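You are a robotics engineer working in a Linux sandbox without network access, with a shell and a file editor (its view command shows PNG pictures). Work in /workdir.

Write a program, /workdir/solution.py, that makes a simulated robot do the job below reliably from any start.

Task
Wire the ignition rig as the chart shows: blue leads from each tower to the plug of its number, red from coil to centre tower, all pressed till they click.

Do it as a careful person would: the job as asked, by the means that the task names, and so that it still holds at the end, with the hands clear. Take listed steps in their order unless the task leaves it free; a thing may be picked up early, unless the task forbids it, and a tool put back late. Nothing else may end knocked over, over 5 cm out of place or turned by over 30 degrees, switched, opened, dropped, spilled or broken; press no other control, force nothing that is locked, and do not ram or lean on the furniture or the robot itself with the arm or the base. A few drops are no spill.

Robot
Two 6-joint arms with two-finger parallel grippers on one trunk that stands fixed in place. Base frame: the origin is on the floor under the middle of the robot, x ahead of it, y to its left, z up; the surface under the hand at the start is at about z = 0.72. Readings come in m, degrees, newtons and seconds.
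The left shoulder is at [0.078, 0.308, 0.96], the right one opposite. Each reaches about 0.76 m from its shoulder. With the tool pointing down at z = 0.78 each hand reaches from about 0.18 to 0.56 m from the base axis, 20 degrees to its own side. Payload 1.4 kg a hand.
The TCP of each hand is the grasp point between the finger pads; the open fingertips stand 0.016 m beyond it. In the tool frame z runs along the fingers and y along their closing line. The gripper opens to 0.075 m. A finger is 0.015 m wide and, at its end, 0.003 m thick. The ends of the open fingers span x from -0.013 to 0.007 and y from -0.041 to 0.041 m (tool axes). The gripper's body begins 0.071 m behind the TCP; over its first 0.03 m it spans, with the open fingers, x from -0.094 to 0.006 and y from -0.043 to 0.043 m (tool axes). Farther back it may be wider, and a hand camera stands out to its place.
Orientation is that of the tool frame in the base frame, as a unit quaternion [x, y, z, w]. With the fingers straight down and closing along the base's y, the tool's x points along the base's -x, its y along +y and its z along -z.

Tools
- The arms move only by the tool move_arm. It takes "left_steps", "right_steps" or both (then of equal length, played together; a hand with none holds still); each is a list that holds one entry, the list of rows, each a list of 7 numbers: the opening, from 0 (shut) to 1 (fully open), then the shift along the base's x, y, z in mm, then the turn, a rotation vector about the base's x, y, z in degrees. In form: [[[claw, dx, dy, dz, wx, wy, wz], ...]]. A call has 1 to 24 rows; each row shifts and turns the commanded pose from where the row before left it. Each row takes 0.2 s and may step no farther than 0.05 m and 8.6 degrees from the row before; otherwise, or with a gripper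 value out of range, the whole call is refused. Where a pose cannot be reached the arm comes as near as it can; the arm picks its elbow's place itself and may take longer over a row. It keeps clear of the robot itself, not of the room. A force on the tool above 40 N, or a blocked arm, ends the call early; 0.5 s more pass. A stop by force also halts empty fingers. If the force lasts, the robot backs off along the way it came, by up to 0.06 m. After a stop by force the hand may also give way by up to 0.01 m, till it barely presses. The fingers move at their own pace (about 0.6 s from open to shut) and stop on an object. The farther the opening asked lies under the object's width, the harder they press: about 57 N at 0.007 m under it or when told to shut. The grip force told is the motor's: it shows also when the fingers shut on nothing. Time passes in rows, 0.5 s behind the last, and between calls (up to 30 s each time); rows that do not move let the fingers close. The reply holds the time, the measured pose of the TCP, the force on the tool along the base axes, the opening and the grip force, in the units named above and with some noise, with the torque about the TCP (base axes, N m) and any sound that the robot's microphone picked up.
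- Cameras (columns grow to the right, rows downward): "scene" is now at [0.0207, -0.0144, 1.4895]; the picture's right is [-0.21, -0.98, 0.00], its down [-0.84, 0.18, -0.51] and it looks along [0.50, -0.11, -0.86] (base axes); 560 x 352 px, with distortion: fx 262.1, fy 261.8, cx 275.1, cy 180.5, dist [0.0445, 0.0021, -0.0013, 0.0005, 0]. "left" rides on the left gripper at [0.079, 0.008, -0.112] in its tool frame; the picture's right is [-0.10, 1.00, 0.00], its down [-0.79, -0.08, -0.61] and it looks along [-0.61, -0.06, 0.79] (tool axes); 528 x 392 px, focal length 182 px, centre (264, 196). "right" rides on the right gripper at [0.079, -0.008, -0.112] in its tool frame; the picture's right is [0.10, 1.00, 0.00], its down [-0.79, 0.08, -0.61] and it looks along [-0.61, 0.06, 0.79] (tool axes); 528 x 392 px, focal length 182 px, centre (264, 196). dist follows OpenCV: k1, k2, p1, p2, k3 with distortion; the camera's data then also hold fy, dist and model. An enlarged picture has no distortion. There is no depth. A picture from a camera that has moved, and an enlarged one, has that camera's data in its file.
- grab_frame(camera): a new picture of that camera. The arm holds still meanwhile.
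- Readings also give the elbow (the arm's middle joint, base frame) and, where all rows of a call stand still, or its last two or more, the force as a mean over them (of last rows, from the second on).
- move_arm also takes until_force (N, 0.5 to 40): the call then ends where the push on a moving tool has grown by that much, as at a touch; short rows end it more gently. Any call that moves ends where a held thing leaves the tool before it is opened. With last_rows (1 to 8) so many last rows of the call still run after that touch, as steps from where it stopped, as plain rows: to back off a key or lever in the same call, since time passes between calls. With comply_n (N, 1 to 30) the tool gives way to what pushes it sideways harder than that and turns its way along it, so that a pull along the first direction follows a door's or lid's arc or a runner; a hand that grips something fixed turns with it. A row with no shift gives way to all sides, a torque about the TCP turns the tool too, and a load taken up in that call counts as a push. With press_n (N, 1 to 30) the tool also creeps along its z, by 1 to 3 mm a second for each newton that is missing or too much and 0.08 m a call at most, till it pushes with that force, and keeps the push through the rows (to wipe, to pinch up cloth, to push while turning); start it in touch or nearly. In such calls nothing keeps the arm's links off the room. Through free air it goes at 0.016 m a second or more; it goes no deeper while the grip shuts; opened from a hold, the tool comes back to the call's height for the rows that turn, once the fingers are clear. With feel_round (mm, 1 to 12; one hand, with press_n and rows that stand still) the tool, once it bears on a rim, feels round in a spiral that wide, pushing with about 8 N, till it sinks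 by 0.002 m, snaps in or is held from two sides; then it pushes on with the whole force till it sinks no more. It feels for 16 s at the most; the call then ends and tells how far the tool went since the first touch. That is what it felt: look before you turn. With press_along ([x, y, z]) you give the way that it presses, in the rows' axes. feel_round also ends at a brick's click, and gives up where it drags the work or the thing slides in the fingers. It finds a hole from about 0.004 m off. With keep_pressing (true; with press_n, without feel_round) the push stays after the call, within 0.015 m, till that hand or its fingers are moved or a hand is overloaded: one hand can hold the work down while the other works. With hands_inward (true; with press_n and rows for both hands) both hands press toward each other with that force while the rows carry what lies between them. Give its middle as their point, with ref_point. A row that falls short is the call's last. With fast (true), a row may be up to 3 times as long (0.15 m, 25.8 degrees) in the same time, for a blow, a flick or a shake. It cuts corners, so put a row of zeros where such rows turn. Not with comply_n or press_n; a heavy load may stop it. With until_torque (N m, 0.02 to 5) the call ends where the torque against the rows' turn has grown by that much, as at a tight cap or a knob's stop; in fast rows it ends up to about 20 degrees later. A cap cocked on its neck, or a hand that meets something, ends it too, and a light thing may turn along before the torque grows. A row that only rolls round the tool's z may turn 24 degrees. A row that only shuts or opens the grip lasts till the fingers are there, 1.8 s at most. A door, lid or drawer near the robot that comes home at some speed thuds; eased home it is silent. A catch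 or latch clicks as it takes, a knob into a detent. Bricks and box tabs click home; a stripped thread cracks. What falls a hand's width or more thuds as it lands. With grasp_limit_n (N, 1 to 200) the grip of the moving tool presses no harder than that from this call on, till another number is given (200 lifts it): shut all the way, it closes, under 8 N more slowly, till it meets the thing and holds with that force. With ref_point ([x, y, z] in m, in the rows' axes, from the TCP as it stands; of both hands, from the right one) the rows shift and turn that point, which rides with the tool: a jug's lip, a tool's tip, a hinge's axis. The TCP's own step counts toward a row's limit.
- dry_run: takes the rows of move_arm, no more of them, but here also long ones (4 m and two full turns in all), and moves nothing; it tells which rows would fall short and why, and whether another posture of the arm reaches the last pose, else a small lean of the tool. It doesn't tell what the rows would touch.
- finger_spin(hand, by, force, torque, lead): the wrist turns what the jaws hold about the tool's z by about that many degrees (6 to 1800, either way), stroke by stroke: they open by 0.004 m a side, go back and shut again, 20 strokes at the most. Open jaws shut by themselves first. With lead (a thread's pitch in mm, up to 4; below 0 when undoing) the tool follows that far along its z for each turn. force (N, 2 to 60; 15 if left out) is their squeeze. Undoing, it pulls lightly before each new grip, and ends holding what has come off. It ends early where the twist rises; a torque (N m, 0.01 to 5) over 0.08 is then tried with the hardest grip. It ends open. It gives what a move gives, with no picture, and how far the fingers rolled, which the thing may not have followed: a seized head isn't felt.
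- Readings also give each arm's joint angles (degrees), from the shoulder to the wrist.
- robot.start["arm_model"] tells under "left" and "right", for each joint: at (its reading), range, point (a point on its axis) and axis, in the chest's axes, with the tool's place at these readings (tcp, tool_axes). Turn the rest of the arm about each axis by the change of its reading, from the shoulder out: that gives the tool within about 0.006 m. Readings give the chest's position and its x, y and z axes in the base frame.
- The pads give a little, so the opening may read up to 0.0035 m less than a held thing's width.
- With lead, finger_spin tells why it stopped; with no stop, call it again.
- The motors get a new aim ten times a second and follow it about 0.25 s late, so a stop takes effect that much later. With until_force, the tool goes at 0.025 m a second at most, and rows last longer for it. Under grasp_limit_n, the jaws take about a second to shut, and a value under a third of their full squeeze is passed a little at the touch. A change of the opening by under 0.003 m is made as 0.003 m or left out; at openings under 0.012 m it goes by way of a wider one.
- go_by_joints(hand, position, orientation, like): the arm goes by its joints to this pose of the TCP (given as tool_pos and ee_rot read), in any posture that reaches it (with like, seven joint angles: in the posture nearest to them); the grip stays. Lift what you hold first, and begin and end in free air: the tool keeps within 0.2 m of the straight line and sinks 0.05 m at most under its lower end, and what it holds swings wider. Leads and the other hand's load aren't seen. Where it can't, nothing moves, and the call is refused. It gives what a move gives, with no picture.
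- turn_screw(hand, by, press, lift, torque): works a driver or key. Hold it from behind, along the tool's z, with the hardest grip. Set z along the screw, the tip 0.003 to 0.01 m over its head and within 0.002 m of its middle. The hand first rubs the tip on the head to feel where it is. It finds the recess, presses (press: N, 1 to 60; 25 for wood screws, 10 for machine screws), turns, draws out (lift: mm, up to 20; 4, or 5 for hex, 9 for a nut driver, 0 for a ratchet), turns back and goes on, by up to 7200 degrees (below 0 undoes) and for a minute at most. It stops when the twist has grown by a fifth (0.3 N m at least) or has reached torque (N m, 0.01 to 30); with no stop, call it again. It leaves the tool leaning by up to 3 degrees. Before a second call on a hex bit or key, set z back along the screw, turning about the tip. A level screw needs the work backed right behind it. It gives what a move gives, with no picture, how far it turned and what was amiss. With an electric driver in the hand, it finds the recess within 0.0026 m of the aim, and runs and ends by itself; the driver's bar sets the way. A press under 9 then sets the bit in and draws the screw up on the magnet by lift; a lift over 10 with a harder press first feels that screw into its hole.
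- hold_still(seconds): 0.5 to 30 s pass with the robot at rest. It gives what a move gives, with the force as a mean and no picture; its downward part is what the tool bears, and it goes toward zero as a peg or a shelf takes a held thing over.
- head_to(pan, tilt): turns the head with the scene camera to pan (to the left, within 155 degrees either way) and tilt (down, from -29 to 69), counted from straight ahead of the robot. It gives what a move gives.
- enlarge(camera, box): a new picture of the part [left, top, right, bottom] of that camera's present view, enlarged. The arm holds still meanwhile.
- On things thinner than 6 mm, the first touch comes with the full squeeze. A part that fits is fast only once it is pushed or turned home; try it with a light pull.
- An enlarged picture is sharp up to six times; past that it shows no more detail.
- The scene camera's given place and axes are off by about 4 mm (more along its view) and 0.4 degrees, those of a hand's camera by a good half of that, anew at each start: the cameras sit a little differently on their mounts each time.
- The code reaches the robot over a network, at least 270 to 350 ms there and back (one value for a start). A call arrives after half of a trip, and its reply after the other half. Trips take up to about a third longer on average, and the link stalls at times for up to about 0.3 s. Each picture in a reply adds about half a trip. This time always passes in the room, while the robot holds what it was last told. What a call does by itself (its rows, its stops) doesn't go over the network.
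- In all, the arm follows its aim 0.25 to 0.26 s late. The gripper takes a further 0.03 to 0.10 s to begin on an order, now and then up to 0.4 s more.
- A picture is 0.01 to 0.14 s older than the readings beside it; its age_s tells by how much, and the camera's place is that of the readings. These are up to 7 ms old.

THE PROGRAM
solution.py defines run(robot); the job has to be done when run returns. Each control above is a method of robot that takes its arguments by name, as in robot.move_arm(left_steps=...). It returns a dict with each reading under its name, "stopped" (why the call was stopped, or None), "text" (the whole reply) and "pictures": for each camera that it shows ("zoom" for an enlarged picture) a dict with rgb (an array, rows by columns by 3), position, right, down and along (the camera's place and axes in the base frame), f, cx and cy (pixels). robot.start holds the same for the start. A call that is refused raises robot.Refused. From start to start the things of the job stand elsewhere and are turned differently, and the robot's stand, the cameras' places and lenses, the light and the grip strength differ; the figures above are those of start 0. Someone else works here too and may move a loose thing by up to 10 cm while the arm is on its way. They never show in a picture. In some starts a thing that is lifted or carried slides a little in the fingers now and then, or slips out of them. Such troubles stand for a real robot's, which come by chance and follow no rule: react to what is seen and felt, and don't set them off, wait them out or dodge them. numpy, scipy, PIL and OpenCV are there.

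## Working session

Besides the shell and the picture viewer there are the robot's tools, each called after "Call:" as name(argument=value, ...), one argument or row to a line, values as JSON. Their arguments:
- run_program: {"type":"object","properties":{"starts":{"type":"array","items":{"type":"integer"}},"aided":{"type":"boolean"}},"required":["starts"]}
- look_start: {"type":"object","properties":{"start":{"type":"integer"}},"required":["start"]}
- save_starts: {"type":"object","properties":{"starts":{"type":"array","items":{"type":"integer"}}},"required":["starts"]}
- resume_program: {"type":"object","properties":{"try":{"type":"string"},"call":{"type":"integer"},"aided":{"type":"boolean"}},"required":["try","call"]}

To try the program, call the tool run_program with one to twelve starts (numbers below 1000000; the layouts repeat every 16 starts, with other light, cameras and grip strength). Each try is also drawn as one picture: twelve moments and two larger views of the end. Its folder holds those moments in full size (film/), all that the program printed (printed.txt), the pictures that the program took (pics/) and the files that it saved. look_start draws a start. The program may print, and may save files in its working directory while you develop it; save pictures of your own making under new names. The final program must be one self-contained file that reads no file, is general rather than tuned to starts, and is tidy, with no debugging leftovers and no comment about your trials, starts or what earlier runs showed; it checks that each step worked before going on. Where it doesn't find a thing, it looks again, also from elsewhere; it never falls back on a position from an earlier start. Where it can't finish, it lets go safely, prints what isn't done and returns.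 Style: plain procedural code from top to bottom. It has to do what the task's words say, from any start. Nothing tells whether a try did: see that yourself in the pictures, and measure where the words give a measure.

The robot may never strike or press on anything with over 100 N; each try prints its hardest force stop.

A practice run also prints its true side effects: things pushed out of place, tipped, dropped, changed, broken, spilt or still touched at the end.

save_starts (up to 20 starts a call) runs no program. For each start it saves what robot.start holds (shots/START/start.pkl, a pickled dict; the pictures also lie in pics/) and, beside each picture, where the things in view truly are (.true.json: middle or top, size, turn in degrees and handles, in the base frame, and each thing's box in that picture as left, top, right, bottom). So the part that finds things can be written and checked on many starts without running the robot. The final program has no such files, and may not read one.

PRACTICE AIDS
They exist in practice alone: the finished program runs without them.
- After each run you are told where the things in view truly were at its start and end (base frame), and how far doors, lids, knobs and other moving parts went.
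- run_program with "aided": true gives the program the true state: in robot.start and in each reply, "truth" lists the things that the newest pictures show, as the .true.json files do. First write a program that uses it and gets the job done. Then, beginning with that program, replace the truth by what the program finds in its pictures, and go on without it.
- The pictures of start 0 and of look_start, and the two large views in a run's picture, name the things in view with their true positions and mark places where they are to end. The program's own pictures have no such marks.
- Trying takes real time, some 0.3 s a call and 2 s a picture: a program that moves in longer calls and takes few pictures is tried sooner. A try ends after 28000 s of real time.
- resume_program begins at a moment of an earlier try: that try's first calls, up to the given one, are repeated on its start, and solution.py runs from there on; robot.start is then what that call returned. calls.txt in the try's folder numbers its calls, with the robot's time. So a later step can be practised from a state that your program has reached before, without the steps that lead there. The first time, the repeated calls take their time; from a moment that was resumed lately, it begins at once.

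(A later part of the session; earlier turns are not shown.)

```bash
cd /workdir; cat src/p8_air.py
```

```text
# ---------------------------------------------------------------- taking the boots of a hanging lead

TAKE_OPENING = 0.04
PINCH_OPENING = 0.03
STAND_OFF = 0.07
HANG = CABLE_LENGTH + 0.02


def hang_line(holder, q):
    """Top and bottom of the space in which a lead may hang from a hand."""
    top = forward(holder, q)[..., :3, 3]
    return top, top - HANG * UP


def hanging(holder):
    """The gaps that a lead hanging from a hand needs on a way."""
    def gaps(q):
        top, bottom = hang_line(holder, q[holder])
        return (np.minimum(bench_distance(bottom), trunk_distance(bottom)) - 0.04,
                sight_gap(top - 0.03 * UP, bottom, *body_balls(holder, q[holder])) - 0.075,
                sight_gap(top, bottom, *arm_balls(OTHER[holder], q[OTHER[holder]], FULL_OPENING)) - 0.09)
    return gaps


def well_inside(points):
    """The nearest places that are far enough from the table's edges and the chart for a lead to fall there."""
    return carry(rig_pose(), np.clip(to_rig(points), [-0.03, -0.18, 0], [0.11, 0.28, 9]))


def off_table(points):
    return norm(points - well_inside(points))


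def draw_to(hand, goal, speed, **options):
    """Bring a hand that holds a lead to about a place, as straight as the arm allows."""
    now = joints(hand)
    q = now + S.random.normal(0, 0.4, (300, 6)) * [0, 0, 0, 1, 0.5, 0.5] - (goal - tool(hand)[:3, 3])[2] * np.array([0, 1.2, 0.3, 0, 0, 0])
    q = reach_for(hand, q, goal + S.random.normal(0, 0.025, (300, 3)))
    cost = (10 * norm(forward(hand, q)[:, :3, 3] - goal) + 0.3 * norm(q - now)
            + 20 * np.maximum(0.15 - np.minimum(joint_room(hand, q), q[:, 2] - 0.35), 0)
            + 50 * np.maximum(0.04 - room_gaps(hand, q, 0.0).min(-1), 0))
    return travel({hand: q[cost.argmin()]}, speed, lambda q: (), **options)


def hoist(hand):
    """Draw a held lead up until it hangs free. Gives False, and puts it back, where it is caught on something."""
    rest(OTHER[hand])
    mishaps, start = S.pops + S.stops, tool(hand)[:3, 3]
    care = {"until_force": min(20 + 6 * len(S.missed), 39)} if S.plugged or on_rig(start) else {}
    draw_to(hand, well_inside(np.r_[start[:2], 1.1]), 0.07, **care)
    if S.pops + S.stops == mishaps:
        return True
    S.missed.append(start)
    retrace()
    return False


def holding_cost(hand, T, q):
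    """How poor a place and posture are for holding a lead up."""
    return 10 * off_table(T[:, :3, 3]) + 15 * np.maximum(0.2 - np.minimum(joint_room(hand, q), np.nan_to_num(q[:, 2]) - 0.35), 0)


def holding_places(hand, count, y, spread):
    """Random places between the arms at which to hold a lead up, some of them high, and what their height costs."""
    higher = 0.22 * S.random.random(count) ** 2.5
    places = [0.43, y, 1.24 if hand in S.held else 1.19] + S.random.normal(size=(count, 3)) * spread + np.outer(higher, UP)
    return places, 3 * higher


def holding_poses(hand, count):
    """Random poses in which a hand holds a lead up between the arms and leaves room for the other hand."""
    s = SIDE[hand]
    yaw, pitch = s * S.random.uniform(-1.7, 0.2, count), S.random.uniform(-0.2, 1.0, count)
    R = turn(2, yaw) @ turn(1, np.pi / 2 + pitch) @ turn(2, S.random.uniform(-2.0, 2.0, count))
    places, cost = holding_places(hand, count, 0.03 * s, [0.05, 0.06, 0.02])
    T = pose(R, places)
    q = joints_for(hand, T)
    cost = cost + holding_cost(hand, T, q) + 12 * np.maximum((1.27 if hand in S.held else 1.2) - T[:, 2, 3], 0)
    if hand in S.held:  # a cable that leaves the tail upward may fall across the gripper
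        cost = cost + 4 * np.maximum(-(T @ S.held[hand])[:, 2, 0] - 0.2, 0) + 2 * np.maximum(0.25 - pitch, 0)
    else:
        cost = cost + 3 * np.maximum(np.abs(R[:, 2, 0]) - 0.15, 0) + 0.5 * np.abs(yaw + 1.1 * s) + np.abs(pitch - 0.35)
    return T[cost < 3], q[cost < 3], cost[cost < 3]


def present(hand, lower_side=None):
    """Hold a lead up, with the given direction of the tool pointing down as far as it can, or else in any new way."""
    T, q, cost = holding_poses(hand, 6000)
    if lower_side is None:
        cost = cost + 1.5 * np.cos(norm(rotvec(T[:, :3, :3] @ tool(hand)[:3, :3].T))) + 0.5 * S.random.normal(size=6) @ q.T
    else:
        cost = cost + 2 * T[:, 2, :3] @ lower_side + 0.5 * np.abs(q[:, 4] - np.pi / 2)
    return len(q) and travel({hand: q[cost.argmin()]}, 0.12, hanging(hand))


def views_of_lead(holder, middle):
    """Pictures of a hanging lead from the free hand's camera, at places far apart, and from the scene camera."""
    hand = OTHER[holder]
    S.claw[hand] = FULL_OPENING
    ends = middle + 0.13 * np.vstack([np.eye(3), -np.eye(3)])
    options = viewing_poses(hand, middle, 0.34, 0.44, (-0.3, 0.5), 14000)
    options = options[sight_gap(middle + 0.05 * UP, middle - 0.15 * UP, *arm_balls(hand, options, FULL_OPENING)) > 0.15]
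    eyes = (forward(hand, options) @ mount(hand))[:, :3, 3]
    hidden = sight_gap(eyes, middle, *arm_balls(holder, joints(holder), 0.01)) < 0.03
    sides = unit(eyes - middle)
    visited, views = [unit(camera_now("scene")[:3, 3] - middle)], []
    for _ in range(6):
        if len(views) == 3 or not len(options):
            break
        novelty = np.min([norm(sides - side) for side in visited], 0).clip(max=0.8)
        k = (novelty - 0.1 * norm(options - joints(hand)) - 0.4 * hidden).argmax()
        visited.append(sides[k])
        if travel({hand: options[k]}, extra=hanging(holder)):
            views.append(look(hand, ends, 0.04))
    return views[::-1] + [look("scene", ends, 0.04)]


def own_length(views, colour, line, known):
    """How much of a line at least two pictures show as cable, apart from points that are known already."""
    seen = sum((sample(colours(view)[colour], project(view, line)) > 0.3)
               & (norm(project(view, line)[:, None] - project(view, known)).min(1) > 0.008 * view.scale) for view in views)
    return STEP * np.sum(seen >= 2)


def scan_lead(holder, colour, drop):
    """Look at the hanging lead, whose ends are about that far down.

    Gives its free boots, points all over it, and whether other leads hang on it.
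    """
    top = tool(holder)[:3, 3]
    held = tool(holder) @ S.held[holder] if holder in S.held else None
    views = views_of_lead(holder, (top if held is None else carry(held, [-0.07, 0, 0])) - drop * UP)
    keep('air', views, holder, colour)
    if len(views) < 3:
        return [], top[None], False

    def around(points):
        near = (norm(points[..., :2] - top[:2]) < 0.22) & (points[..., 2] < top[2] + 0.12) & (points[..., 2] > 0.87)
        near[near] = bench_distance(points[near]) > 0.025
        return near

    def free(points):
        return around(points) & (True if held is None else norm(points - carry(held, PIN_MIDDLE)) > 0.025)

    boots = [boot for boot in find_boots(views, colour, free) if held is None or norm(boot.pose[:3, 3] - held[:3, 3]) > 0.035]
    lines = [line[around(line)] for line in [boot.line for boot in boots] + trace_cables(views, colour, around)]
    lengths = [own_length(views, colour, line, np.vstack([top] + lines[:k])) for k, line in enumerate(lines)]
    lines = [line for k, line in enumerate(lines) if k < len(boots) or lengths[k] > 0.4 * STEP * len(line)]
    other_colour = "red" if colour == "blue" else "blue"
    tangled = (len(boots) > (2 if held is None else 1) or sum(sorted(lengths)[-2:]) > 1.5 * CABLE_LENGTH
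               or any(len(boot.line) > 16 for boot in find_boots(views, other_colour, free)))
    if held is not None:
        tangled |= any(norm(boot.line - carry(held, TAIL_END)).min() + norm(np.diff(boot.line[::5], axis=0)).sum() > CABLE_LENGTH + 0.08
                       for boot in boots)
    say('scan', [(round(b.share, 2), 6 * len(b.line) - 6) for b in boots], [int(1000 * l) for l in lengths if l], 'tangled' * int(tangled))
    pins = [carry(boot.pose, np.outer([-0.3, 0.3, 1], PIN_TIP)) for boot in boots]
    return [boot.pose for boot in boots], np.vstack([top] + lines + pins), tangled


def lead_gap(hand, q, points):
    """Gap between an arm with its fingers ready and points of a lead, for each of several cases."""
    centres, radii = arm_balls(hand, q, TAKE_OPENING)
    square = dot(centres, centres)[:, :, None] + dot(points, points)[:, None] - 2 * centres @ np.swapaxes(points, 1, 2)
    return (np.sqrt(np.maximum(square, 0)) - radii[:, None]).min((1, 2))


def hanging_twist(B):
    """The heading at which a cable would end up that leaves a boot's tail and bends straight down."""
    tail = -B[..., :3, 0]
    axis = np.cross(tail, -UP)
    pin = (rotation(unit(axis) * np.arccos(-tail[..., 2:].clip(-1, 1))) @ B[..., :3, 2:3])[..., 0]
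    return np.arctan2(pin[..., 1], pin[..., 0])


def holder_moves(holder):
    """Ways to move the holding hand: joint angles, how the lead would move, the cost, and whether that is a guess."""
    T, count = tool(holder), 4000
    yaws = S.random.uniform(-2.2, 2.2, count)
    places, cost = holding_places(holder, count, 0.0, [0.06, 0.09, 0.03])
    level = pose(turn(2, yaws) @ T[:3, :3], places)
    q = joints_for(holder, level)
    cost = cost + holding_cost(holder, level, q) + 0.1 * np.abs(yaws)
    usable = np.flatnonzero(cost < 3)[:550]
    tilted, tilted_q, tilted_cost = (part[:400] for part in holding_poses(holder, count))
    moves = tilted @ inverse(T)
    if holder in S.held:
        twist = hanging_twist(tilted @ S.held[holder]) - hanging_twist(T @ S.held[holder])
        root = carry(S.held[holder], [-0.07, 0, 0])
        moves = pose(turn(2, twist), carry(tilted, root)) @ pose(np.eye(3), -carry(T, root))
    return (np.vstack([q[usable], tilted_q]), np.vstack([level[usable] @ inverse(T), moves]),
            np.r_[cost[usable], 0.5 * tilted_cost + 1.6 + 1.5 * (1 - moves[:, 2, 2])],
            np.arange(len(usable) + len(moves)) >= len(usable))


def snag_costs(takes, points):
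    """For each pose of the tool, how much of a lead lies where the fingers pass as they come in and shut."""
    x, y, z = np.moveaxis(carry(inverse(takes), points), -1, 0)
    within = np.minimum(0.021 - z, np.minimum(0.011 - x, x + 0.012 + 0.65 * (0.016 - z)))
    aside = 7 * np.clip((np.abs(y) - 0.005) / 0.008, 0, 1)
    threaded = 12 * np.clip(-(z + 0.004) / 0.008, 0, 1) * np.clip((x + 0.022) / 0.02, 0, 1)
    return (np.clip(within / 0.006, 0, 1) * np.maximum(aside, threaded) * (np.abs(y) < TAKE_OPENING / 2 + 0.015)).max(1)


def cheapest(cost, count, jitter):
    """Indices of so many of the low costs, picked a little at random."""
    return np.unravel_index(np.argsort(cost + S.random.uniform(0, jitter, cost.shape), None)[:count], cost.shape)


def choose_take(holder, boots, points, grip_cost, guess_cost):
    """The cheapest way for the free hand to get one of the boots, with a move of the holding hand."""
    hand = OTHER[holder]
    q, moves, move_cost, guessed = holder_moves(holder)
    move_cost, best = move_cost + guess_cost * guessed, SimpleNamespace(cost=np.inf, guessed=False)
    for B in boots:
        takes = moves[:, None] @ B @ GRIPS
        near, far = joints_for(hand, takes), joints_for(hand, backed(takes, STAND_OFF))
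        room = np.minimum(np.minimum(joint_room(hand, near), joint_room(hand, far) + 0.08), np.nan_to_num(near[..., 2]) - 0.4)
        behind = -carry(inverse(B @ GRIPS), points.mean(0))[:, 2]
        cost = (move_cost[:, None] + grip_cost + snag_costs(B @ GRIPS, points)
                + 30 * np.maximum(0.3 - room, 0) ** 2 + 99 * (room < 0.1)
                + 25 * np.maximum((0.97 if holder in S.held else 1.11) - takes[..., 2, 3], 0) + 10 * off_table(takes[..., :3, 3])
                + (20 * np.maximum(behind - 0.02, 0) + 3 * np.maximum(takes[..., 2, 2] - 0.3, 0)) * (holder not in S.held))
        m, g = cheapest(cost, 1200, 3.0)
        cost, others = cost[m, g], carry(moves[m], points[norm(points - carry(B, GRIP_POINT)) > 0.035])
        for postures in np.nan_to_num([near[m, g], far[m, g]]):
            gap = np.minimum(arms_gap(hand, postures, TAKE_OPENING, q[m], 0.01), room_gaps(hand, postures, TAKE_OPENING).min(1))
            cost = cost + 60 * np.maximum(0.04 - gap, 0) + 99 * (gap < 0.018) + 100 * np.maximum(0.018 - lead_gap(hand, postures, others), 0)
        k = cost.argmin()
        if cost[k] < best.cost:
            best = SimpleNamespace(cost=cost[k], boot=B, index=g[k], guessed=guessed[m[k]],
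                                   goals={holder: q[m[k]], hand: far[m[k], g[k]]})
    return best


def refit_boot(views, colour, start, spread, trust):
    """Fit a boot from a start and, if little of its outline is found, from starts rolled about its pin and its tail."""
    found, shares, _ = fit_boot(views, colour, start, spread, trust)
    if shares[0] < 0.7:
        for twist in ([0, 0, 0.6], [0, 0, -0.6], [0.35, 0, 0], [-0.35, 0, 0]):
            other, other_shares, _ = fit_boot(views, colour, found @ pose(rotation(twist), np.zeros(3)), spread, trust)
            if other_shares.sum() > shares.sum() + 0.08:
                found, shares = other, other_shares
    return found, shares


def follow_boot(hand, colour, B, doubt):
    """Look at a hanging boot that should be near the pose B until it is found at rest. Gives its pose or None."""
    still = False
    for _ in range(5):
        views = boot_views(hand, B, 0.012 + 2 * doubt)
        spread = np.r_[[doubt] * 3, [0.06 + 10 * doubt] * 3]
        tries = S.random.normal(size=(4000, 6)) * spread
        start = likely_boots(views, colour, B @ pose(rotation(tries[:, 3:]), tries[:, :3]), 1)[0] if doubt > 0.004 else B
        found, shares = refit_boot(views, colour, start, np.minimum(spread, [0.003] * 3 + [0.15] * 3), 1.5 * spread)
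        keep('hand', views, found); d = inverse(B) @ found
        say('   follow', shares.round(2), (d[:3, 3] * 1000).round(1), np.degrees(rotvec(d[:3, :3])).round())
        if shares.max() > 0.4 and shares[0] > 0.2:
            moved = norm(carry(found, GRIP_POINT) - carry(B, GRIP_POINT))
            if moved < 0.002 or (still and moved < 0.004):
                return found
            B, doubt, still = found, np.clip(moved / 2, 0.003, 0.008), True
        else:
            doubt = min(1.5 * doubt, 0.015)
    return None


def holds_boot(hand):
    return 0.0072 < opening(hand) < 0.0135


def holds_firmly(hand):
    """Whether the fingers have a boot's tail, and not just its thin end, about which it would pivot."""
    return holds_boot(hand) and opening(hand) > 0.009


def measure_grip(hand, colour, doubt):
    """Find anew how the boot sits in the fingers. Gives whether the pictures showed it there."""
    views = boot_views(hand, tool(hand) @ S.held[hand], 0.012)
    spread = np.array([doubt, doubt, doubt, 0.2, 0.12, 0.08])
    found, shares, _ = fit_boot(views, colour, tool(hand) @ S.held[hand], spread, spread, GRIP_POINT)
    keep('hand', views, found); d = inverse(tool(hand) @ S.held[hand]) @ found
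    say('   grip', hand, shares.round(2), ((carry(d, GRIP_POINT) - GRIP_POINT) * 1000).round(1), np.degrees(rotvec(d[:3, :3])).round())
    if shares[0] > 0.35:
        S.held[hand] = inverse(tool(hand)) @ found
    return shares[0] > 0.35


def let_go(hand, width, distance=0.05):
    """Open the fingers and draw them back."""
    S.held.pop(hand, None)
    set_grip(hand, width)
    T = tool(hand)
    for way in (backed(T, distance), shifted(backed(T, distance / 2), distance / 2 * UP), backed(T, distance / 2)):
        if joint_room(hand, joints_for(hand, way)) > 0:
            return not glide({hand: way}, 0.08)
    return False


def close_in(hand, colour, B, grip, doubt):
    """Bring the fingers round a boot in the air, looking again on the way, and shut them. Gives the boot's pose or None."""
    for distance in (0.03, 0.0):
        B = follow_boot(hand, colour, B, doubt)
        if B is None or glide({hand: backed(B @ grip, distance)}, 0.06):
            return None
        settle(hand, backed(B @ grip, distance), tolerance=0.002 if distance else 0.001)
        doubt = 0.003
    set_grip(hand, 0.0)
    say('closed', opening(hand))
    return B


def shifted_grip(hand, grip):
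    """The grip moved along the tail, away from the barrel or the cable that the fingers have shut on."""
    return shifted(grip, [-0.003, 0, 0]) if opening(hand) > 0.01 else backed(shifted(grip, [0.002, 0, 0]), -0.002)


def shut_on_tail(hand, colour, B, grip):
    """Open the fingers that stand round a boot's tail and shut them on it, up to three times. Gives the boot's pose."""
    for _ in range(3):
        set_grip(hand, PINCH_OPENING)
        found = follow_boot(hand, colour, B, 0.004)
        B = B if found is None else found
        say('   tail', found is not None, ((B @ grip - tool(hand))[:3, 3] * 1000).round(1))
        glide({hand: B @ grip}, 0.04)
        settle(hand, B @ grip)
        set_grip(hand, 0.0)
        say('closed', opening(hand))
        if holds_firmly(hand):
            break
        grip = shifted_grip(hand, grip)
    return B


def confirm_grip(hand, colour, B, doubt):
    """Note a boot as held. Gives whether the opening and the pictures bear that out."""
    S.held[hand] = inverse(tool(hand)) @ B
    return holds_boot(hand) and measure_grip(hand, colour, doubt)


def hand_over(giver):
    """Bring the cable down in front of the hand that has its boot, so that it cannot fall across that hand, and let go of it."""
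    taker, now, count = OTHER[giver], joints(giver), 1000
    T = tool(taker)
    span = max(norm(tool(giver)[:3, 3] - T[:3, 3]), 0.07)
    places = T[:3, 3] + min(span, 0.1) * unit(T[:3, 2] + S.random.normal(0, 0.6, (count, 3)))
    q = reach_for(giver, now + S.random.normal(0, 0.3, (count, 6)) * [0, 0, 0, 1, 1, 1], places)
    top, bottom = hang_line(giver, q)
    gap = np.minimum(arms_gap(giver, q, TAKE_OPENING, joints(taker), 0.01), room_gaps(giver, q, TAKE_OPENING).min(1))
    cost = (25 * np.maximum(0.14 - sight_gap(top, bottom, *body_balls(taker, joints(taker))), 0) + 15 * np.maximum(top[:, 2] - T[2, 3], 0)
            + 25 * np.maximum(0.08 - sight_gap(top - 0.03 * UP, bottom, *body_balls(giver, q)), 0) + 0.7 * norm(q - now) + 100 * norm(top - places)
            + 100 * np.maximum(0.035 - gap, 0) + 20 * np.maximum(0.12 - np.minimum(joint_room(giver, q), q[:, 2] - 0.35), 0) + 10 * off_table(top))
    before = tool(giver)[:3, 3]
    ok = travel({giver: q[cost.argmin()]}, 0.08, lambda q: [3 * (span + 0.003 - norm(forward(giver, q[giver])[:, :3, 3] - T[:3, 3]))], 0.01)
    say('hand over', ok, 'cost %.1f' % cost.min(), carry(inverse(T), before).round(2), carry(inverse(T), tool(giver)[:3, 3]).round(2), (tool(giver) - T)[2, 3].round(2))
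    rest_of_lead = carry(inverse(T), tool(giver)[:3, 3] - 0.05 * UP)
    let_go(giver, TAKE_OPENING, STAND_OFF)
    for most_lack in (0.005, 0.02):
        away = travel({giver: S.rest[giver]}, extra=hanging(taker), most_lack=most_lack)
        if present(taker, unit(unit(rest_of_lead) - S.held[taker][:3, 0])) and away:
            break


def lies_in_the_way(names, held_lead):
    """Whether a loose cable lies between two sockets, where a lead would trap it. Its places are noted."""
    course = np.linspace(*map(socket_place, names), 12) - 0.02 * UP
    view = look("scene", course, 0.09)
    pixels = np.vstack([loose_pixels(view, colour, np.vstack([S.strands, held_lead])) for colour in ("blue", "red")])
    apart = norm(pixels[:, None] - project(view, course)) / view.scale
    near = apart.min(1) < 0.04
    length = STEP * len(np.unique(np.floor(pixels[near] / view.scale / STEP), axis=0))
    keep('way', view, pixels, near); say('in the way', round(length, 3))
    S.in_the_way = course[apart.argmin(1)[near & (length > 0.09)]]
    return length > 0.09


def take_boot(holder, plan):
    """Get the free hand a boot of the lead that hangs from the holder. Gives what went wrong, or None."""
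    hand = OTHER[holder]
    grip_cost, missed, drop = grip_costs(plan, hand), 0.0, 0.19 if holder in S.held else 0.08
    for attempt in range(8):
        if not (holds_boot(holder) if holder in S.held else holds_cable(holder)):
            return "lost"
        boots, points, tangled = scan_lead(holder, plan.colour, drop)
        drop = np.clip(0.72 * (points[0, 2] - points[:, 2].min()), 0.16 if holder in S.held else 0.07, 0.22)
        if tangled:
            S.tangles += 1
            return "tangled"
        if plan.clearings < 2 and len(open_jobs()) > 1 and lies_in_the_way(plan.names, points):
            plan.clearings += 1
            return "in the way"
        take = choose_take(holder, boots, points, grip_cost + missed, 0.7 * attempt)
        say('take cost %.1f' % take.cost, *([take.guessed, np.degrees([LEANS[take.index], TILTS[take.index]]).round()] if take.cost < 99 else []))
        if take.cost > 4.5 + 1.5 * take.guessed + (0.9 + 0.4 * take.guessed) * attempt + 2 * plan.given_up:
            present(holder)
            continue
        if take.guessed:
            travel({holder: take.goals[holder]}, 0.12, hanging(holder))
            continue
        B, carried = inverse(tool(holder)) @ take.boot, carry(inverse(tool(holder)), points)
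        S.claw[hand] = TAKE_OPENING
        if not travel(take.goals, 0.12, lambda q: [lead_gap(hand, q[hand], carry(forward(holder, q[holder]), carried)) - 0.04]):
            continue
        wait(1.5)
        B = close_in(hand, plan.colour, tool(holder) @ B, GRIPS[take.index], 0.008)
        if B is not None and opening(hand) > 0.004 and not holds_firmly(hand):
            B = shut_on_tail(hand, plan.colour, B, shifted_grip(hand, GRIPS[take.index]))
        if B is not None and confirm_grip(hand, plan.colour, B, 0.002):
            say('plan cost %.1f' % heading_costs(plan).min())
            if holder not in S.held:
                hand_over(holder)
            return None
        missed = missed + 1.2 * np.exp(-((LEANS - LEANS[take.index]) / 0.35) ** 2)
        let_go(hand, TAKE_OPENING, STAND_OFF)
        retrace()
    plan.given_up += 1
    return "no grip"


def lay_down(hand):
    """Lay the hanging lead out on the table beside the rig, where the fewest cables are, and let go of it."""
    rest(OTHER[hand])
    count = 8000
    way, right = rig_pose()[:3, 0], S.random.random(count) < 0.3
    y = np.where(right, S.random.uniform(-0.215, -0.2, count), S.random.uniform(0.22, 0.3, count))
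    middle = carry(rig_pose(), np.c_[S.random.normal(0.05, 0.015, count), y, 0 * y + TABLE_Z + 0.045])
    T = frame(S.random.normal(0, 0.45, (count, 3)) - UP, S.random.normal(size=(count, 3)), middle - 0.08 * way)
    high = shifted(T, 0.29 * UP + 0.17 * way)
    q, above = joints_for(hand, T), joints_for(hand, high)
    room = np.minimum(np.minimum(joint_room(hand, q), joint_room(hand, above)), np.nan_to_num(q[:, 2]) - 0.35)
    index = np.flatnonzero(room > 0.05)[:600]
    if len(index):
        q, above = q[index], above[index]
        gap = np.minimum(room_gaps(hand, q, TAKE_OPENING).min(1), strand_gap(hand, q, TAKE_OPENING))
        apart = to_rig(np.vstack([S.loose, S.strands]))[:, :2] - to_rig(middle[index])[:, None, :2]
        crowd = np.exp(-dot(apart / [0.15, 0.05], apart / [0.15, 0.05])).sum(1)
        cost = 0.3 * norm(above - joints(hand)) + 100 * np.maximum(0.025 - gap, 0) + 2 * crowd / (crowd.max() + 10) + 4 * right[index]
        for k in np.argsort(cost)[:20:5]:
            say('lay down', to_rig(middle[index[k]]).round(2), crowd[k].round(), crowd.max().round())
            draw_to(hand, np.r_[high[index[k], :2, 3], tool(hand)[2, 3]], 0.1)
            if travel({hand: above[k]}, 0.1, lambda q: ()) and travel({hand: q[k]}, 0.07, lambda q: ()):
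                break
    let_go(hand, TAKE_OPENING, STAND_OFF)
    rest(hand)
```

```bash
cd /workdir; cat src/p1_head.py src/p3_move.py
```

```text
"""Wire the ignition rig: six blue leads from tower to plug, the red one from coil to centre tower.

For each lead one hand lifts it off the bench by its cable. The other hand takes a dangling boot
along its pin, the first hand then takes the second boot likewise, and each hand presses its boot
into its socket. Lengths are in metres and angles in radians unless said otherwise.
"""
from itertools import combinations, permutations
from types import SimpleNamespace

import cv2
import numpy as np
from scipy import ndimage
from scipy.optimize import least_squares
from scipy.spatial import cKDTree
from scipy.spatial.transform import Rotation

cv2.setNumThreads(1)

# ---------------------------------------------------------------- the robot

SIDE = {"left": 1.0, "right": -1.0}
OTHER = {"left": "right", "right": "left"}
JOINT_LOW = np.radians([-100, -88, 22, -88, 2, -118])
JOINT_HIGH = np.radians([100, 118, 170, 88, 178, 118])
TCP_FROM_WRIST = np.array([0.044, 0.0, 0.1663])
FULL_OPENING = 0.075
UP = np.array([0.0, 0.0, 1.0])
# Balls that wrap a finger: x, y (outward from its pad), z, radius.
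FINGER_BALLS = np.array([
    [0.001, 0.0015, 0.0125, 0.0037], [-0.004, 0.0015, 0.0125, 0.0037],
    [0.001, 0.003, 0.004, 0.005], [-0.008, 0.003, 0.004, 0.005],
    [0.000, 0.004, -0.007, 0.007], [-0.013, 0.004, -0.007, 0.007],
    [-0.002, 0.006, -0.021, 0.009], [-0.020, 0.006, -0.021, 0.009],
    [-0.005, 0.009, -0.038, 0.012], [-0.033, 0.009, -0.038, 0.012],
    [-0.008, 0.012, -0.058, 0.015], [-0.041, 0.012, -0.058, 0.015], [-0.074, 0.012, -0.062, 0.015]])
# Balls that wrap the gripper's body, its motors, the camera and its bracket (tool frame).
HAND_BALLS = np.array(
    [[x, y, -0.085, 0.018] for x in (-0.009, -0.044, -0.079) for y in (-0.028, 0.0, 0.028)]
    + [[-0.044, 0.0, z, 0.034] for z in (-0.115, -0.145, -0.175)]
    + [[0.088, 0.0, -0.123, 0.021], [0.052, 0.0, -0.126, 0.013], [0.018, 0.0, -0.126, 0.013]])

# ---------------------------------------------------------------- the bench, in the rig's frame
# The origin is on the floor under the cap's middle and x points at the coil.

TABLE_Z = 0.72
SOCKETS = {"centre tower": (0.0, 0.0, 0.845), "coil": (0.118, 0.0, 0.833)}
for _place, _number in enumerate((1, 4, 2, 5, 3, 6)):  # the firing order, clockwise
    _angle = np.radians(-30 - 60 * _place)
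    SOCKETS["tower %d" % _number] = (0.042 * np.cos(_angle), 0.042 * np.sin(_angle), 0.825)
    SOCKETS["plug %d" % _number] = (0.075 - 0.075 * ((_number - 1) % 3), -0.12 if _number < 4 else 0.12, 0.789)
SOCKETS = {name: np.array(place) for name, place in SOCKETS.items()}
RACK_HOLES = np.array([[x, y, 0.742] for x in (-0.109, 0.211)
                       for y in (0.301, 0.263, 0.225, 0.187, -0.187, -0.225, -0.263)])
LANDMARKS = np.vstack([list(SOCKETS.values()), RACK_HOLES])
TABLE = (-0.167, 0.55, -0.335, 1.3)
# Boxes (x from, x to, y from, y to, top) and upright cylinders (x, y, radius, top).
BOXES = np.array([
    TABLE + (TABLE_Z,), (-0.12, 0.152, -0.15, 0.15, 0.728),
    (-0.112, 0.098, 0.098, 0.142, 0.762), (-0.112, 0.098, -0.142, -0.098, 0.762),
    (-0.122, -0.096, 0.171, 0.317, 0.742), (0.198, 0.224, 0.171, 0.317, 0.742),
    (-0.122, -0.096, -0.279, -0.171, 0.742), (0.198, 0.224, -0.279, -0.171, 0.742),
    (-0.092, -0.05, -0.02, 0.02, 0.765),
    (-0.12, 0.18, 0.355, 0.48, 0.725), (-0.11, 0.17, 0.37, 0.47, 0.76),
    (-0.14, 0.18, 0.5, 1.3, 0.85), (0.19, 0.55, 0.45, 1.3, 0.93), (0.27, 0.55, 0.47, 1.3, 1.1)])
CYLINDERS = np.array([(0.0, 0.0, 0.06, 0.798), (0.0, 0.0, 0.045, 0.806), (0.118, 0.0, 0.027, 0.812)]
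                     + [(x, y, 0.0095, z) for x, y, z in SOCKETS.values()])
CHART_LEAN = 0.22
CHART_HEIGHT = 0.34

S = SimpleNamespace()  # all that the program knows about the present run


# ---------------------------------------------------------------- geometry

def unit(v):
    v = np.asarray(v, float)
    return v / np.maximum(np.linalg.norm(v, axis=-1, keepdims=True), 1e-12)


def norm(v):
    return np.linalg.norm(v, axis=-1)


def dot(a, b):
    return (np.asarray(a) * b).sum(-1)


def turn(axis, angle):
    """Rotation matrices about the coordinate axis 0, 1 or 2."""
    angle = np.asarray(angle, float)
    i, j = (axis + 1) % 3, (axis + 2) % 3
    R = np.zeros(angle.shape + (3, 3))
    R[..., axis, axis] = 1
    R[..., i, i] = R[..., j, j] = np.cos(angle)
    R[..., j, i] = np.sin(angle)
    R[..., i, j] = -R[..., j, i]
    return R


def rotation(vector):
    return Rotation.from_rotvec(vector).as_matrix()


def rotvec(R):
    return Rotation.from_matrix(R).as_rotvec()


def pose(R, p):
    R, p = np.asarray(R, float), np.asarray(p, float)
    T = np.zeros(np.broadcast_shapes(R.shape[:-2], p.shape[:-1]) + (4, 4))
    T[..., :3, :3], T[..., :3, 3], T[..., 3, 3] = R, p, 1
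    return T


def frame(z, x, p):
    """Pose at p with the given z axis and with its x axis as near to x as can be."""
    z = unit(z)
    x = unit(x - dot(x, z)[..., None] * z)
    x, z = np.broadcast_arrays(x, z)
    return pose(np.stack([x, np.cross(z, x), z], -1), p)


def inverse(T):
    R = np.swapaxes(T[..., :3, :3], -1, -2)
    return pose(R, -(R @ T[..., :3, 3:])[..., 0])


def carry(T, points):
    """Points given in the frame T, expressed in the frame that T is given in."""
    points = np.asarray(points, float)
    if points.ndim == 1:
        return T[..., :3, :3] @ points + T[..., :3, 3]
    return points @ np.swapaxes(T[..., :3, :3], -1, -2) + T[..., None, :3, 3]


def shifted(T, shift):
    return pose(T[..., :3, :3], T[..., :3, 3] + shift)


def nudge(six):
    return pose(rotation(six[3:]), six[:3])


def heading(angle):
    return np.stack([np.cos(angle), np.sin(angle), np.zeros_like(angle)], -1)


def arm_chain(hand, q):
    """Tool pose, and the places of shoulder, elbow, wrist and wrist motor, for joint angles q."""
    s = SIDE[hand]
    R = turn(2, -s * q[..., 0])
    shoulder = np.array([0.06, 0.3 * s, 0.96]) + R @ [0.02, 0, 0]
    R = R @ turn(1, q[..., 1])
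    elbow = shoulder + R @ [0, 0, 0.264]
    R = R @ turn(1, q[..., 2] - np.pi / 2)
    wrist = elbow + R @ [0.245, 0, 0.06]
    R = R @ turn(1, q[..., 3])
    centre = wrist + R @ [0.074, 0, 0]
    motor = centre + R @ [0, 0, 0.05]
    R = R @ turn(2, s * (q[..., 4] - np.pi / 2)) @ turn(0, -s * q[..., 5]) @ turn(1, np.pi / 2)
    return pose(R, centre + R @ TCP_FROM_WRIST), shoulder, elbow, wrist, motor


def forward(hand, q):
    return arm_chain(hand, q)[0]


def gravity_load(hand, q):
    """Rough torques (N m) that the arm's own weight puts on its joints."""
    T, _, elbow, wrist, motor = arm_chain(hand, q[..., None, :] + 1e-4 * np.eye(7, 6))
    energy = 9.8 * (1.25 * elbow + 0.7 * wrist + 0.35 * motor + carry(T, [-0.024, 0, -0.12]))[..., 2]
    return (energy[..., 6:] - energy[..., :6]) / 1e-4


def joints_for(hand, T):
    """Joint angles that put the tool at T; NaN where it is out of reach."""
    s = SIDE[hand]
    R = T[..., :3, :3]
    w = T[..., :3, 3] - R @ TCP_FROM_WRIST - [0.06, 0.3 * s, 0.96]
    bearing = np.arctan2(w[..., 1], w[..., 0])
    M = turn(2, -bearing) @ R @ turn(1, -np.pi / 2)
    yaw = np.arcsin(np.clip(M[..., 1, 0], -1, 1))
    pitch = np.arctan2(-M[..., 2, 0], M[..., 0, 0])
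    roll = np.arctan2(-M[..., 1, 2], M[..., 1, 1])
    out = np.hypot(w[..., 0], w[..., 1]) - 0.02 - 0.074 * np.cos(pitch)
    up = w[..., 2] + 0.074 * np.sin(pitch)
    upper, fore = 0.264, np.hypot(0.245, 0.06)
    c = (out ** 2 + up ** 2 - upper ** 2 - fore ** 2) / (2 * upper * fore)
    bend = np.arccos(np.where(np.abs(c) <= 1, c, np.nan))
    q2 = np.arctan2(out, up) - np.arctan2(fore * np.sin(bend), upper + fore * np.cos(bend))
    q3 = bend + np.arctan2(0.06, 0.245)
    return np.stack([-s * bearing, q2, q3, pitch - q2 - q3 + np.pi / 2, np.pi / 2 + s * yaw, -s * roll], -1)


def joint_room(hand, q):
    """How far the true joint angles q are from an end stop or from turning over backward; negative where out of reach."""
    read = q - S.calibration[OFFSETS[hand]]
    slope = read[..., 1] + read[..., 2]
    ahead = 0.264 * np.sin(read[..., 1]) + 0.245 * np.sin(slope) - 0.06 * np.cos(slope) + 0.074 * np.sin(slope + read[..., 3])
    return np.nan_to_num(np.minimum(np.minimum(read - JOINT_LOW, JOINT_HIGH - read).min(-1), 4 * (ahead - 0.06)), nan=-9.0)


# ---------------------------------------------------------------- clearances

def hand_balls(opening):
    finger = FINGER_BALLS + [0, opening / 2, 0, 0]
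    return np.vstack([finger, finger * [1, -1, 1, 1], HAND_BALLS])


def arm_balls(hand, q, opening):
    """Centres and radii of balls that wrap hand and arm; the fingers come first."""
    T, shoulder, elbow, wrist, motor = arm_chain(hand, q)
    balls = hand_balls(opening)
    links = [motor, wrist] + [elbow + t * (wrist - elbow) for t in (0.75, 0.5, 0.25, 0.0)]
    links += [shoulder + t * (elbow - shoulder) for t in (0.7, 0.4)]
    centres = np.concatenate([carry(T, balls[:, :3]), np.stack(links, -2)], -2)
    return centres, np.r_[balls[:, 3], 0.042, 0.048, 0.045, 0.045, 0.05, 0.06, 0.05, 0.05]


def body_balls(hand, q):
    """The balls of an arm without those of its fingers."""
    centres, radii = arm_balls(hand, q, 0.0)
    return centres[..., 2 * len(FINGER_BALLS):, :], radii[2 * len(FINGER_BALLS):]


def box_distance(dx, dy, dz):
    outside = np.sqrt(np.maximum(dx, 0) ** 2 + np.maximum(dy, 0) ** 2 + np.maximum(dz, 0) ** 2)
    return outside + np.minimum(np.maximum(np.maximum(dx, dy), dz), 0)


def bench_distance(points):
    """Signed distance from base-frame points to the bench and all that stands on it."""
    x, y, z = np.moveaxis(to_rig(points).astype(np.float32), -1, 0)
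    d = np.full(x.shape, 1.0, np.float32)
    for x0, x1, y0, y1, top in BOXES.astype(np.float32):
        d = np.minimum(d, box_distance(np.maximum(x0 - x, x - x1), np.maximum(y0 - y, y - y1), z - top))
    near = (np.abs(x - 0.02) < 0.22) & (np.abs(y) < 0.22) & (z < 0.96)
    xn, yn, zn = x[near][:, None], y[near][:, None], z[near][:, None]
    posts = np.vstack([CYLINDERS] + [np.r_[SOCKETS[name][:2], 0.009, SOCKETS[name][2] + 0.025] for name in S.plugged])
    radial = np.hypot(xn - posts[:, 0], yn - posts[:, 1]) - posts[:, 2]
    d[near] = np.minimum(d[near], box_distance(radial, -1.0, zn - posts[:, 3]).min(-1))
    cx, cy, yaw, half = S.chart
    ahead = (x - cx) * np.cos(yaw) + (y - cy) * np.sin(yaw)
    aside = (y - cy) * np.cos(yaw) - (x - cx) * np.sin(yaw)
    front = (z - TABLE_Z) * np.sin(CHART_LEAN) - ahead * np.cos(CHART_LEAN)
    return np.minimum(d, box_distance(front, np.abs(aside) - half, z - TABLE_Z - CHART_HEIGHT))


def trunk_distance(points):
    """Signed distance to the plate that carries the arms and to the camera's mast."""
    x, y, z = np.moveaxis(points, -1, 0)
    plate = box_distance(np.abs(x - 0.035) - 0.12, np.abs(y) - 0.41, np.abs(z - 0.86) - 0.04)
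    return np.minimum(plate, np.hypot(x + 0.03, y) - 0.08)


def room_gaps(hand, q, opening):
    """Gap between each ball of the arm and the fixed things."""
    centres, radii = arm_balls(hand, q, opening)
    d = np.minimum(bench_distance(centres), trunk_distance(centres)) - radii
    d[..., -2:] = np.maximum(d[..., -2:], 0.05)
    own = norm(centres[..., :-8, None, :] - centres[..., None, -2:, :]).min(-1) - radii[:-8] - 0.045
    d[..., :-8] = np.minimum(d[..., :-8], own)
    return d


def arms_gap(hand, q, opening, other_q, other_opening, leeway=0.0):
    """Smallest gap between the two arms, both where they are and where the robot reads them to be.

    Where the fingers are meant to meet, their tips count as thinner by the leeway.
    """
    gaps = []
    for part in (0, 1):
        a, ra = arm_balls(hand, q - part * S.calibration[OFFSETS[hand]], opening)
        b, rb = arm_balls(OTHER[hand], other_q - part * S.calibration[OFFSETS[OTHER[hand]]], other_opening)
        for radii in (ra, rb):
            radii[:2 * len(FINGER_BALLS)] -= leeway * (1 + 2 * part) * np.tile(1 + FINGER_BALLS[:, 2] / 0.08, 2)
        square = dot(a, a)[..., :, None] + dot(b, b)[..., None, :] - 2 * a @ np.swapaxes(b, -1, -2)
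        gaps.append((np.sqrt(np.maximum(square, 0)) - ra[:, None] - rb).min((-1, -2)))
    return np.minimum(*gaps)


def sight_gap(eye, target, centres, radii):
    """By how much the balls miss the line of sight from eye to target."""
    eye, span = np.asarray(eye)[..., None, :], (np.asarray(target) - eye)[..., None, :]
    t = np.clip(dot(centres - eye, span) / dot(span, span), 0, 1)
    return (norm(centres - eye - t[..., None] * span) - radii).min(-1)


# ---------------------------------------------------------------- moving

USUAL_REST = np.radians([-40.0, -20.0, 100.0, 60.0, 90.0, 0.0])


def take_readings(reply):
    S.last = reply
    S.read = {hand: pose(Rotation.from_quat(reply[hand + "_ee_rot"]).as_matrix(), reply[hand + "_tool_pos"]) for hand in SIDE}


def call(name, **arguments):
    reply = getattr(S.robot, name)(**arguments)
    if "time_s" in reply:
        take_readings(reply)
    S.clicks += "snap" in str(reply.get("heard"))
    S.pops += "pop" in str(reply.get("heard"))
    return reply


def read_pose(hand):
    return S.read[hand]


def joints(hand):
    """The true joint angles of an arm."""
    q = joints_for(hand, read_pose(hand))
    if np.isnan(q).any():
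        q = np.radians(S.last[hand + "_joint angles"])[[0, 1, 3, 4, 5, 6]]
    return q + joint_error(hand, gravity_load(hand, q), S.calibration)


def tool(hand):
    """The true pose of a hand's tool."""
    return forward(hand, joints(hand))


def opening(hand):
    return S.last[hand + "_opening"]


def as_read(hand, q):
    """The tool's pose as the robot reads it at the true joint angles q."""
    return forward(hand, q - joint_error(hand, gravity_load(hand, q - S.calibration[OFFSETS[hand]]), S.calibration))


def play(paths, origin=None, **options):
    """Send each hand through its list of poses (as read), one to a row. Gives the reason for a stop, or None.

    The rows start from the measured pose, or from origin where the robot is known to aim elsewhere.
    """
    length = max(len(path) for path in paths.values())
    steps = {}
    for hand, path in paths.items():
        poses = np.array([read_pose(hand) if origin is None else origin] + list(path) + [path[-1]] * (length - len(path)))
        shifts = np.diff(poses[:, :3, 3], axis=0) * 1000
        turns = np.degrees(rotvec(poses[1:, :3, :3] @ np.swapaxes(poses[:-1, :3, :3], -1, -2)))
        claw = np.full((length, 1), np.clip(S.claw[hand] / FULL_OPENING, 0, 1))
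        steps[hand + "_steps"] = np.hstack([claw, shifts, turns])
    parts = 1 + np.max([np.maximum(norm(rows[:, 1:4]) / 45, norm(rows[:, 4:]) / 8) for rows in steps.values()], 0).astype(int)
    for key, rows in steps.items():
        steps[key] = np.repeat(np.c_[rows[:, 0], rows[:, 1:] / parts[:, None]], parts, 0).round(4).tolist()
    for first in range(0, parts.sum(), 24):
        reply = call("move_arm", **{key: [rows[first:first + 24]] for key, rows in steps.items()}, **options)
        if reply["stopped"]:
            return reply["stopped"]
    return None


def stay(hand, rows=1, **options):
    return play({hand: [read_pose(hand)] * rows}, **options)


def wait(seconds):
    call("hold_still", seconds=max(0.5, seconds))


def set_grip(hand, width, **options):
    S.claw[hand] = width
    stay(hand, **options)


def eased(count):
    """Fractions of a way for so many rows, slow at both ends."""
    t = np.arange(1, count + 1) / count
    return 0.4 * t + 0.6 * t * t * (3 - 2 * t)


def between(A, B, fractions):
    """Poses on the straight way from A to B."""
    t = np.asarray(fractions)[:, None]
    return pose(rotation(t * rotvec(B[:3, :3] @ A[:3, :3].T)) @ A[:3, :3], A[:3, 3] + t * (B[:3, 3] - A[:3, 3]))


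def glide(goals, speed=0.1, **options):
    """Move the tools in straight lines to true poses."""
    ways = {hand: (read_pose(hand), as_read(hand, joints_for(hand, T))) for hand, T in goals.items()}
    if any(np.isnan(B).any() for _, B in ways.values()):
        return "out of reach"
    count = max(max(norm(B[:3, 3] - A[:3, 3]) / (0.2 * speed), norm(rotvec(B[:3, :3] @ A[:3, :3].T)) / min(0.1, 1.2 * speed))
                for A, B in ways.values())
    return play({hand: between(A, B, eased(int(count) + 1)) for hand, (A, B) in ways.items()}, **options)


def settle(hand, T, point=np.zeros(3), tolerance=0.001, tries=4):
    """Correct the aim until a point of the tool has come to rest where the true pose T has it."""
    goal = as_read(hand, joints_for(hand, T))
    if np.isnan(goal).any():
        return False
    for attempt in range(tries + 1):
        now = read_pose(hand)
        shift, twist = carry(goal, point) - carry(now, point), rotvec(goal[:3, :3] @ now[:3, :3].T)
        if norm(shift) < tolerance and norm(twist) < 0.035:
            return True
        if attempt == tries or norm(shift) > 0.03 or norm(twist) > 0.25:
            return False
        R = rotation(0.5 * twist) @ now[:3, :3]
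        if play({hand: [pose(R, carry(now, point) + 0.7 * shift - R @ point)]}):
            return False


def reach_for(hand, q, places, point=np.zeros(3)):
    """The joint angles q with shoulder and elbow changed so that a point of the tool comes to the places."""
    q = q.copy()
    for _ in range(4):
        p = carry(forward(hand, q[:, None] + 1e-4 * np.eye(4, 6) * [1, 1, 1, 0, 0, 0]), point)
        J = (p[:, :3] - p[:, 3:]) / 1e-4
        q[:, :3] += np.linalg.solve(J @ np.swapaxes(J, 1, 2) + 1e-4 * np.eye(3), J @ (places - p[:, 3])[..., None])[..., 0]
    return q


def way_points(way, step, straight):
    """Configurations of both arms (rows of 2 x 6 angles) on a way through the given ones."""
    pieces = [np.linspace(a, b, int(np.abs(b - a).max() / step) + 2) for a, b in zip(way, way[1:])]
    for piece in pieces if straight else []:
        for k, hand in enumerate(SIDE):
            piece[:, k] = reach_for(hand, piece[:, k], np.linspace(*forward(hand, piece[[0, -1], k])[:, :3, 3], len(piece)))
    return np.concatenate([pieces[0][:1]] + [piece[1:] for piece in pieces])


def strand_gap(hand, q, width):
    """Gap between an arm and the cables that are already plugged."""
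    if not len(S.strands):
        return np.ones(q.shape[:-1])
    centres, radii = arm_balls(hand, q, width)
    return (cKDTree(S.strands).query(centres, distance_upper_bound=0.12)[0].clip(max=1) - radii).min(-1)


def way_lack(way, moving, extra):
    """How much room a way of both arms lacks, beyond what its two ends lack."""
    q = way_points(way, 0.07, extra is not None)
    width = {hand: max(opening(hand), S.claw[hand]) for hand in SIDE}
    gaps = [1.5 * (arms_gap("left", q[:, 0], width["left"], q[:, 1], width["right"]) - 0.03)]
    for k, hand in enumerate(SIDE):
        if hand in moving:
            gaps.append(room_gaps(hand, q[:, k], width[hand]).min(-1) - 0.035)
            gaps.append(strand_gap(hand, q[:, k], width[hand]) - 0.02)
            gaps.append(0.3 * np.minimum(joint_room(hand, q[:, k]), q[:, k, 2] - 0.3) - 0.01)
    if extra:
        gaps += list(extra(dict(zip(SIDE, (q[:, 0], q[:, 1])))))
    gaps, gone = np.array(gaps), np.r_[0, np.cumsum(np.abs(np.diff(q, axis=0)).max((1, 2)))]
    allowed = np.minimum(0, np.minimum(gaps[:, :1] + 0.05 * gone, gaps[:, -1:] + 0.05 * (gone[-1] - gone)))
    lack = np.maximum(allowed - gaps - 0.004, 0)
    return lack.max() + lack.sum(0).mean()


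def find_way(start, end, moving, extra):
    """The least lack of room on a way from start to end, and the configurations of both arms on that way."""
    free = np.array([[hand in moving] for hand in SIDE])
    best = trial = (way_lack([start, end], moving, extra), [start, end])
    for attempt in range(600):
        if best[0] <= 0.00002 * max(attempt - 50, 0):
            break
        phase = attempt % 150
        if phase < 35 or len(trial[1]) == 2:
            spread = 0.1 + 0.014 * min(phase, 35)
            vias = [start + (t + S.random.normal(0, spread / 3, (2, 1))) * (end - start) - [0, spread, spread / 2, 0, 0, 0]
                    + S.random.normal(0, spread, (2, 6)) for t in ((0.5,) if attempt < 14 else (0.25, 0.75))]
        else:
            vias = [q + S.random.normal(0, S.random.uniform(0.05, 0.35), (2, 6)) * (S.random.random((2, 6)) < 0.4) for q in trial[1][1:-1]]
        way = [start] + [np.where(free, np.clip(q, JOINT_LOW + 0.1, JOINT_HIGH - 0.1), start) for q in vias] + [end]
        lack = way_lack(way, moving, extra)
        if lack < trial[0] or phase == 0:
            trial = (lack, way)
        best = min(best, trial, key=lambda found: found[0])
    for _ in range(25 * (len(best[1]) > 2)):  # shorten the detour
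        way = np.array(best[1])
        way[1:-1] += S.random.uniform(0, 0.3, (1, 2, 6)) * (np.linspace(start, end, len(way)) - way)[1:-1]
        best = min((way_lack(way, moving, extra), way), best, key=lambda found: found[0])
    say('   way', attempt, round(best[0], 3)) if attempt > 60 else 0
    return best


def travel(goals, speed=0.2, extra=None, most_lack=0.02, **options):
    """Move to true joint angles on a way that keeps clear of things, and back again if something bars it.

    With a load, extra(q) gives its gaps, and the TCPs go in straight pieces.
    """
    start = np.array([joints(hand) for hand in SIDE])
    end = np.array([goals.get(hand, start[k]) for k, hand in enumerate(SIDE)])
    lack, way = (np.inf, None) if np.isnan(end).any() else find_way(start, end, goals, extra)
    if lack > most_lack:
        S.trail = (np.array([start, start]), list(goals))
        return False
    S.trail = (way_points(way, 0.005, extra is not None), list(goals))
    if run_along(*S.trail, speed, **options):
        return all(norm(joints(hand) - q) < 0.3 for hand, q in goals.items())
    S.stops += 1
    retrace()
    return False


def run_along(q, hands, speed, **options):
    """Move the hands through densely spaced configurations. Gives whether they got to the end."""
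    poses = {hand: as_read(hand, q[:, k]) for k, hand in enumerate(SIDE) if hand in hands}
    cost = np.max([np.maximum(norm(np.diff(T[:, :3, 3], axis=0)) / (0.2 * min(speed, 0.17)),
                              norm(rotvec(T[1:, :3, :3] @ np.swapaxes(T[:-1, :3, :3], -1, -2))) / min(0.1, 0.8 * speed))
                   for T in poses.values()], 0)
    cost = np.r_[0, np.cumsum(cost)]
    rows = np.minimum(np.searchsorted(cost, eased(int(cost[-1]) + 2) * cost[-1] - 1e-9), len(q) - 1)
    return not play({hand: T[rows] for hand, T in poses.items()}, **options)


def retrace():
    """Go back along the last way, which frees whatever was caught on it."""
    q, hands = S.trail
    reached = norm(q - [joints(hand) for hand in SIDE]).sum(1).argmin()
    say('retrace', reached, len(q))
    return run_along(q[max(reached, 1)::-1], hands, 0.1)


def choose_rests():
    """For each arm a high posture that leaves the scene camera a free view of the bench."""
    bench = carry(rig_pose(), [[x, y, 0.73] for x in (-0.14, 0.05, 0.3) for y in np.arange(-0.33, 0.4, 0.06)])
    for hand in SIDE:
        q = np.clip(USUAL_REST + S.random.normal(0, 0.3, (400, 6)) * [1.3, 0.6, 1, 1, 0.5, 0], JOINT_LOW + 0.15, JOINT_HIGH - 0.15)
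        q = q[(room_gaps(hand, q, FULL_OPENING).min(-1) > 0.045) & (q[:, 1] > -0.65)]
        centres, radii = arm_balls(hand, q, FULL_OPENING)
        gap = sight_gap(camera_now("scene")[:3, 3], bench, centres[:, None], radii).min(-1)
        S.rest[hand] = q[(np.minimum(gap, 0.02) - 0.02 * norm(q - USUAL_REST)).argmax()]


def rest(*hands):
    return all([travel({hand: S.rest[hand]}) for hand in hands if norm(joints(hand) - S.rest[hand]) > 0.1])


def begin(robot):
    S.robot = robot
    take_readings(robot.start)
    S.random = np.random.default_rng(0)
    S.calibration = np.zeros(len(CALIBRATION_SPREAD))
    S.calibration[0] = 0.5
    S.covariance = np.diag(CALIBRATION_SPREAD ** 2)
    S.claw = {hand: FULL_OPENING for hand in SIDE}
    S.rest = {hand: USUAL_REST for hand in SIDE}
    S.hand_view = make_view("left", robot.start["pictures"]["left"])
    S.chart = (0.23, 0.0, 0.0, 0.3)
    S.plugged = {}
    S.held = {}
    S.clicks = S.pops = S.stops = S.tangles = 0
    S.missed = []
    S.strands = S.loose = S.in_the_way = np.zeros((0, 3))
    S.moved_aside = 0
```

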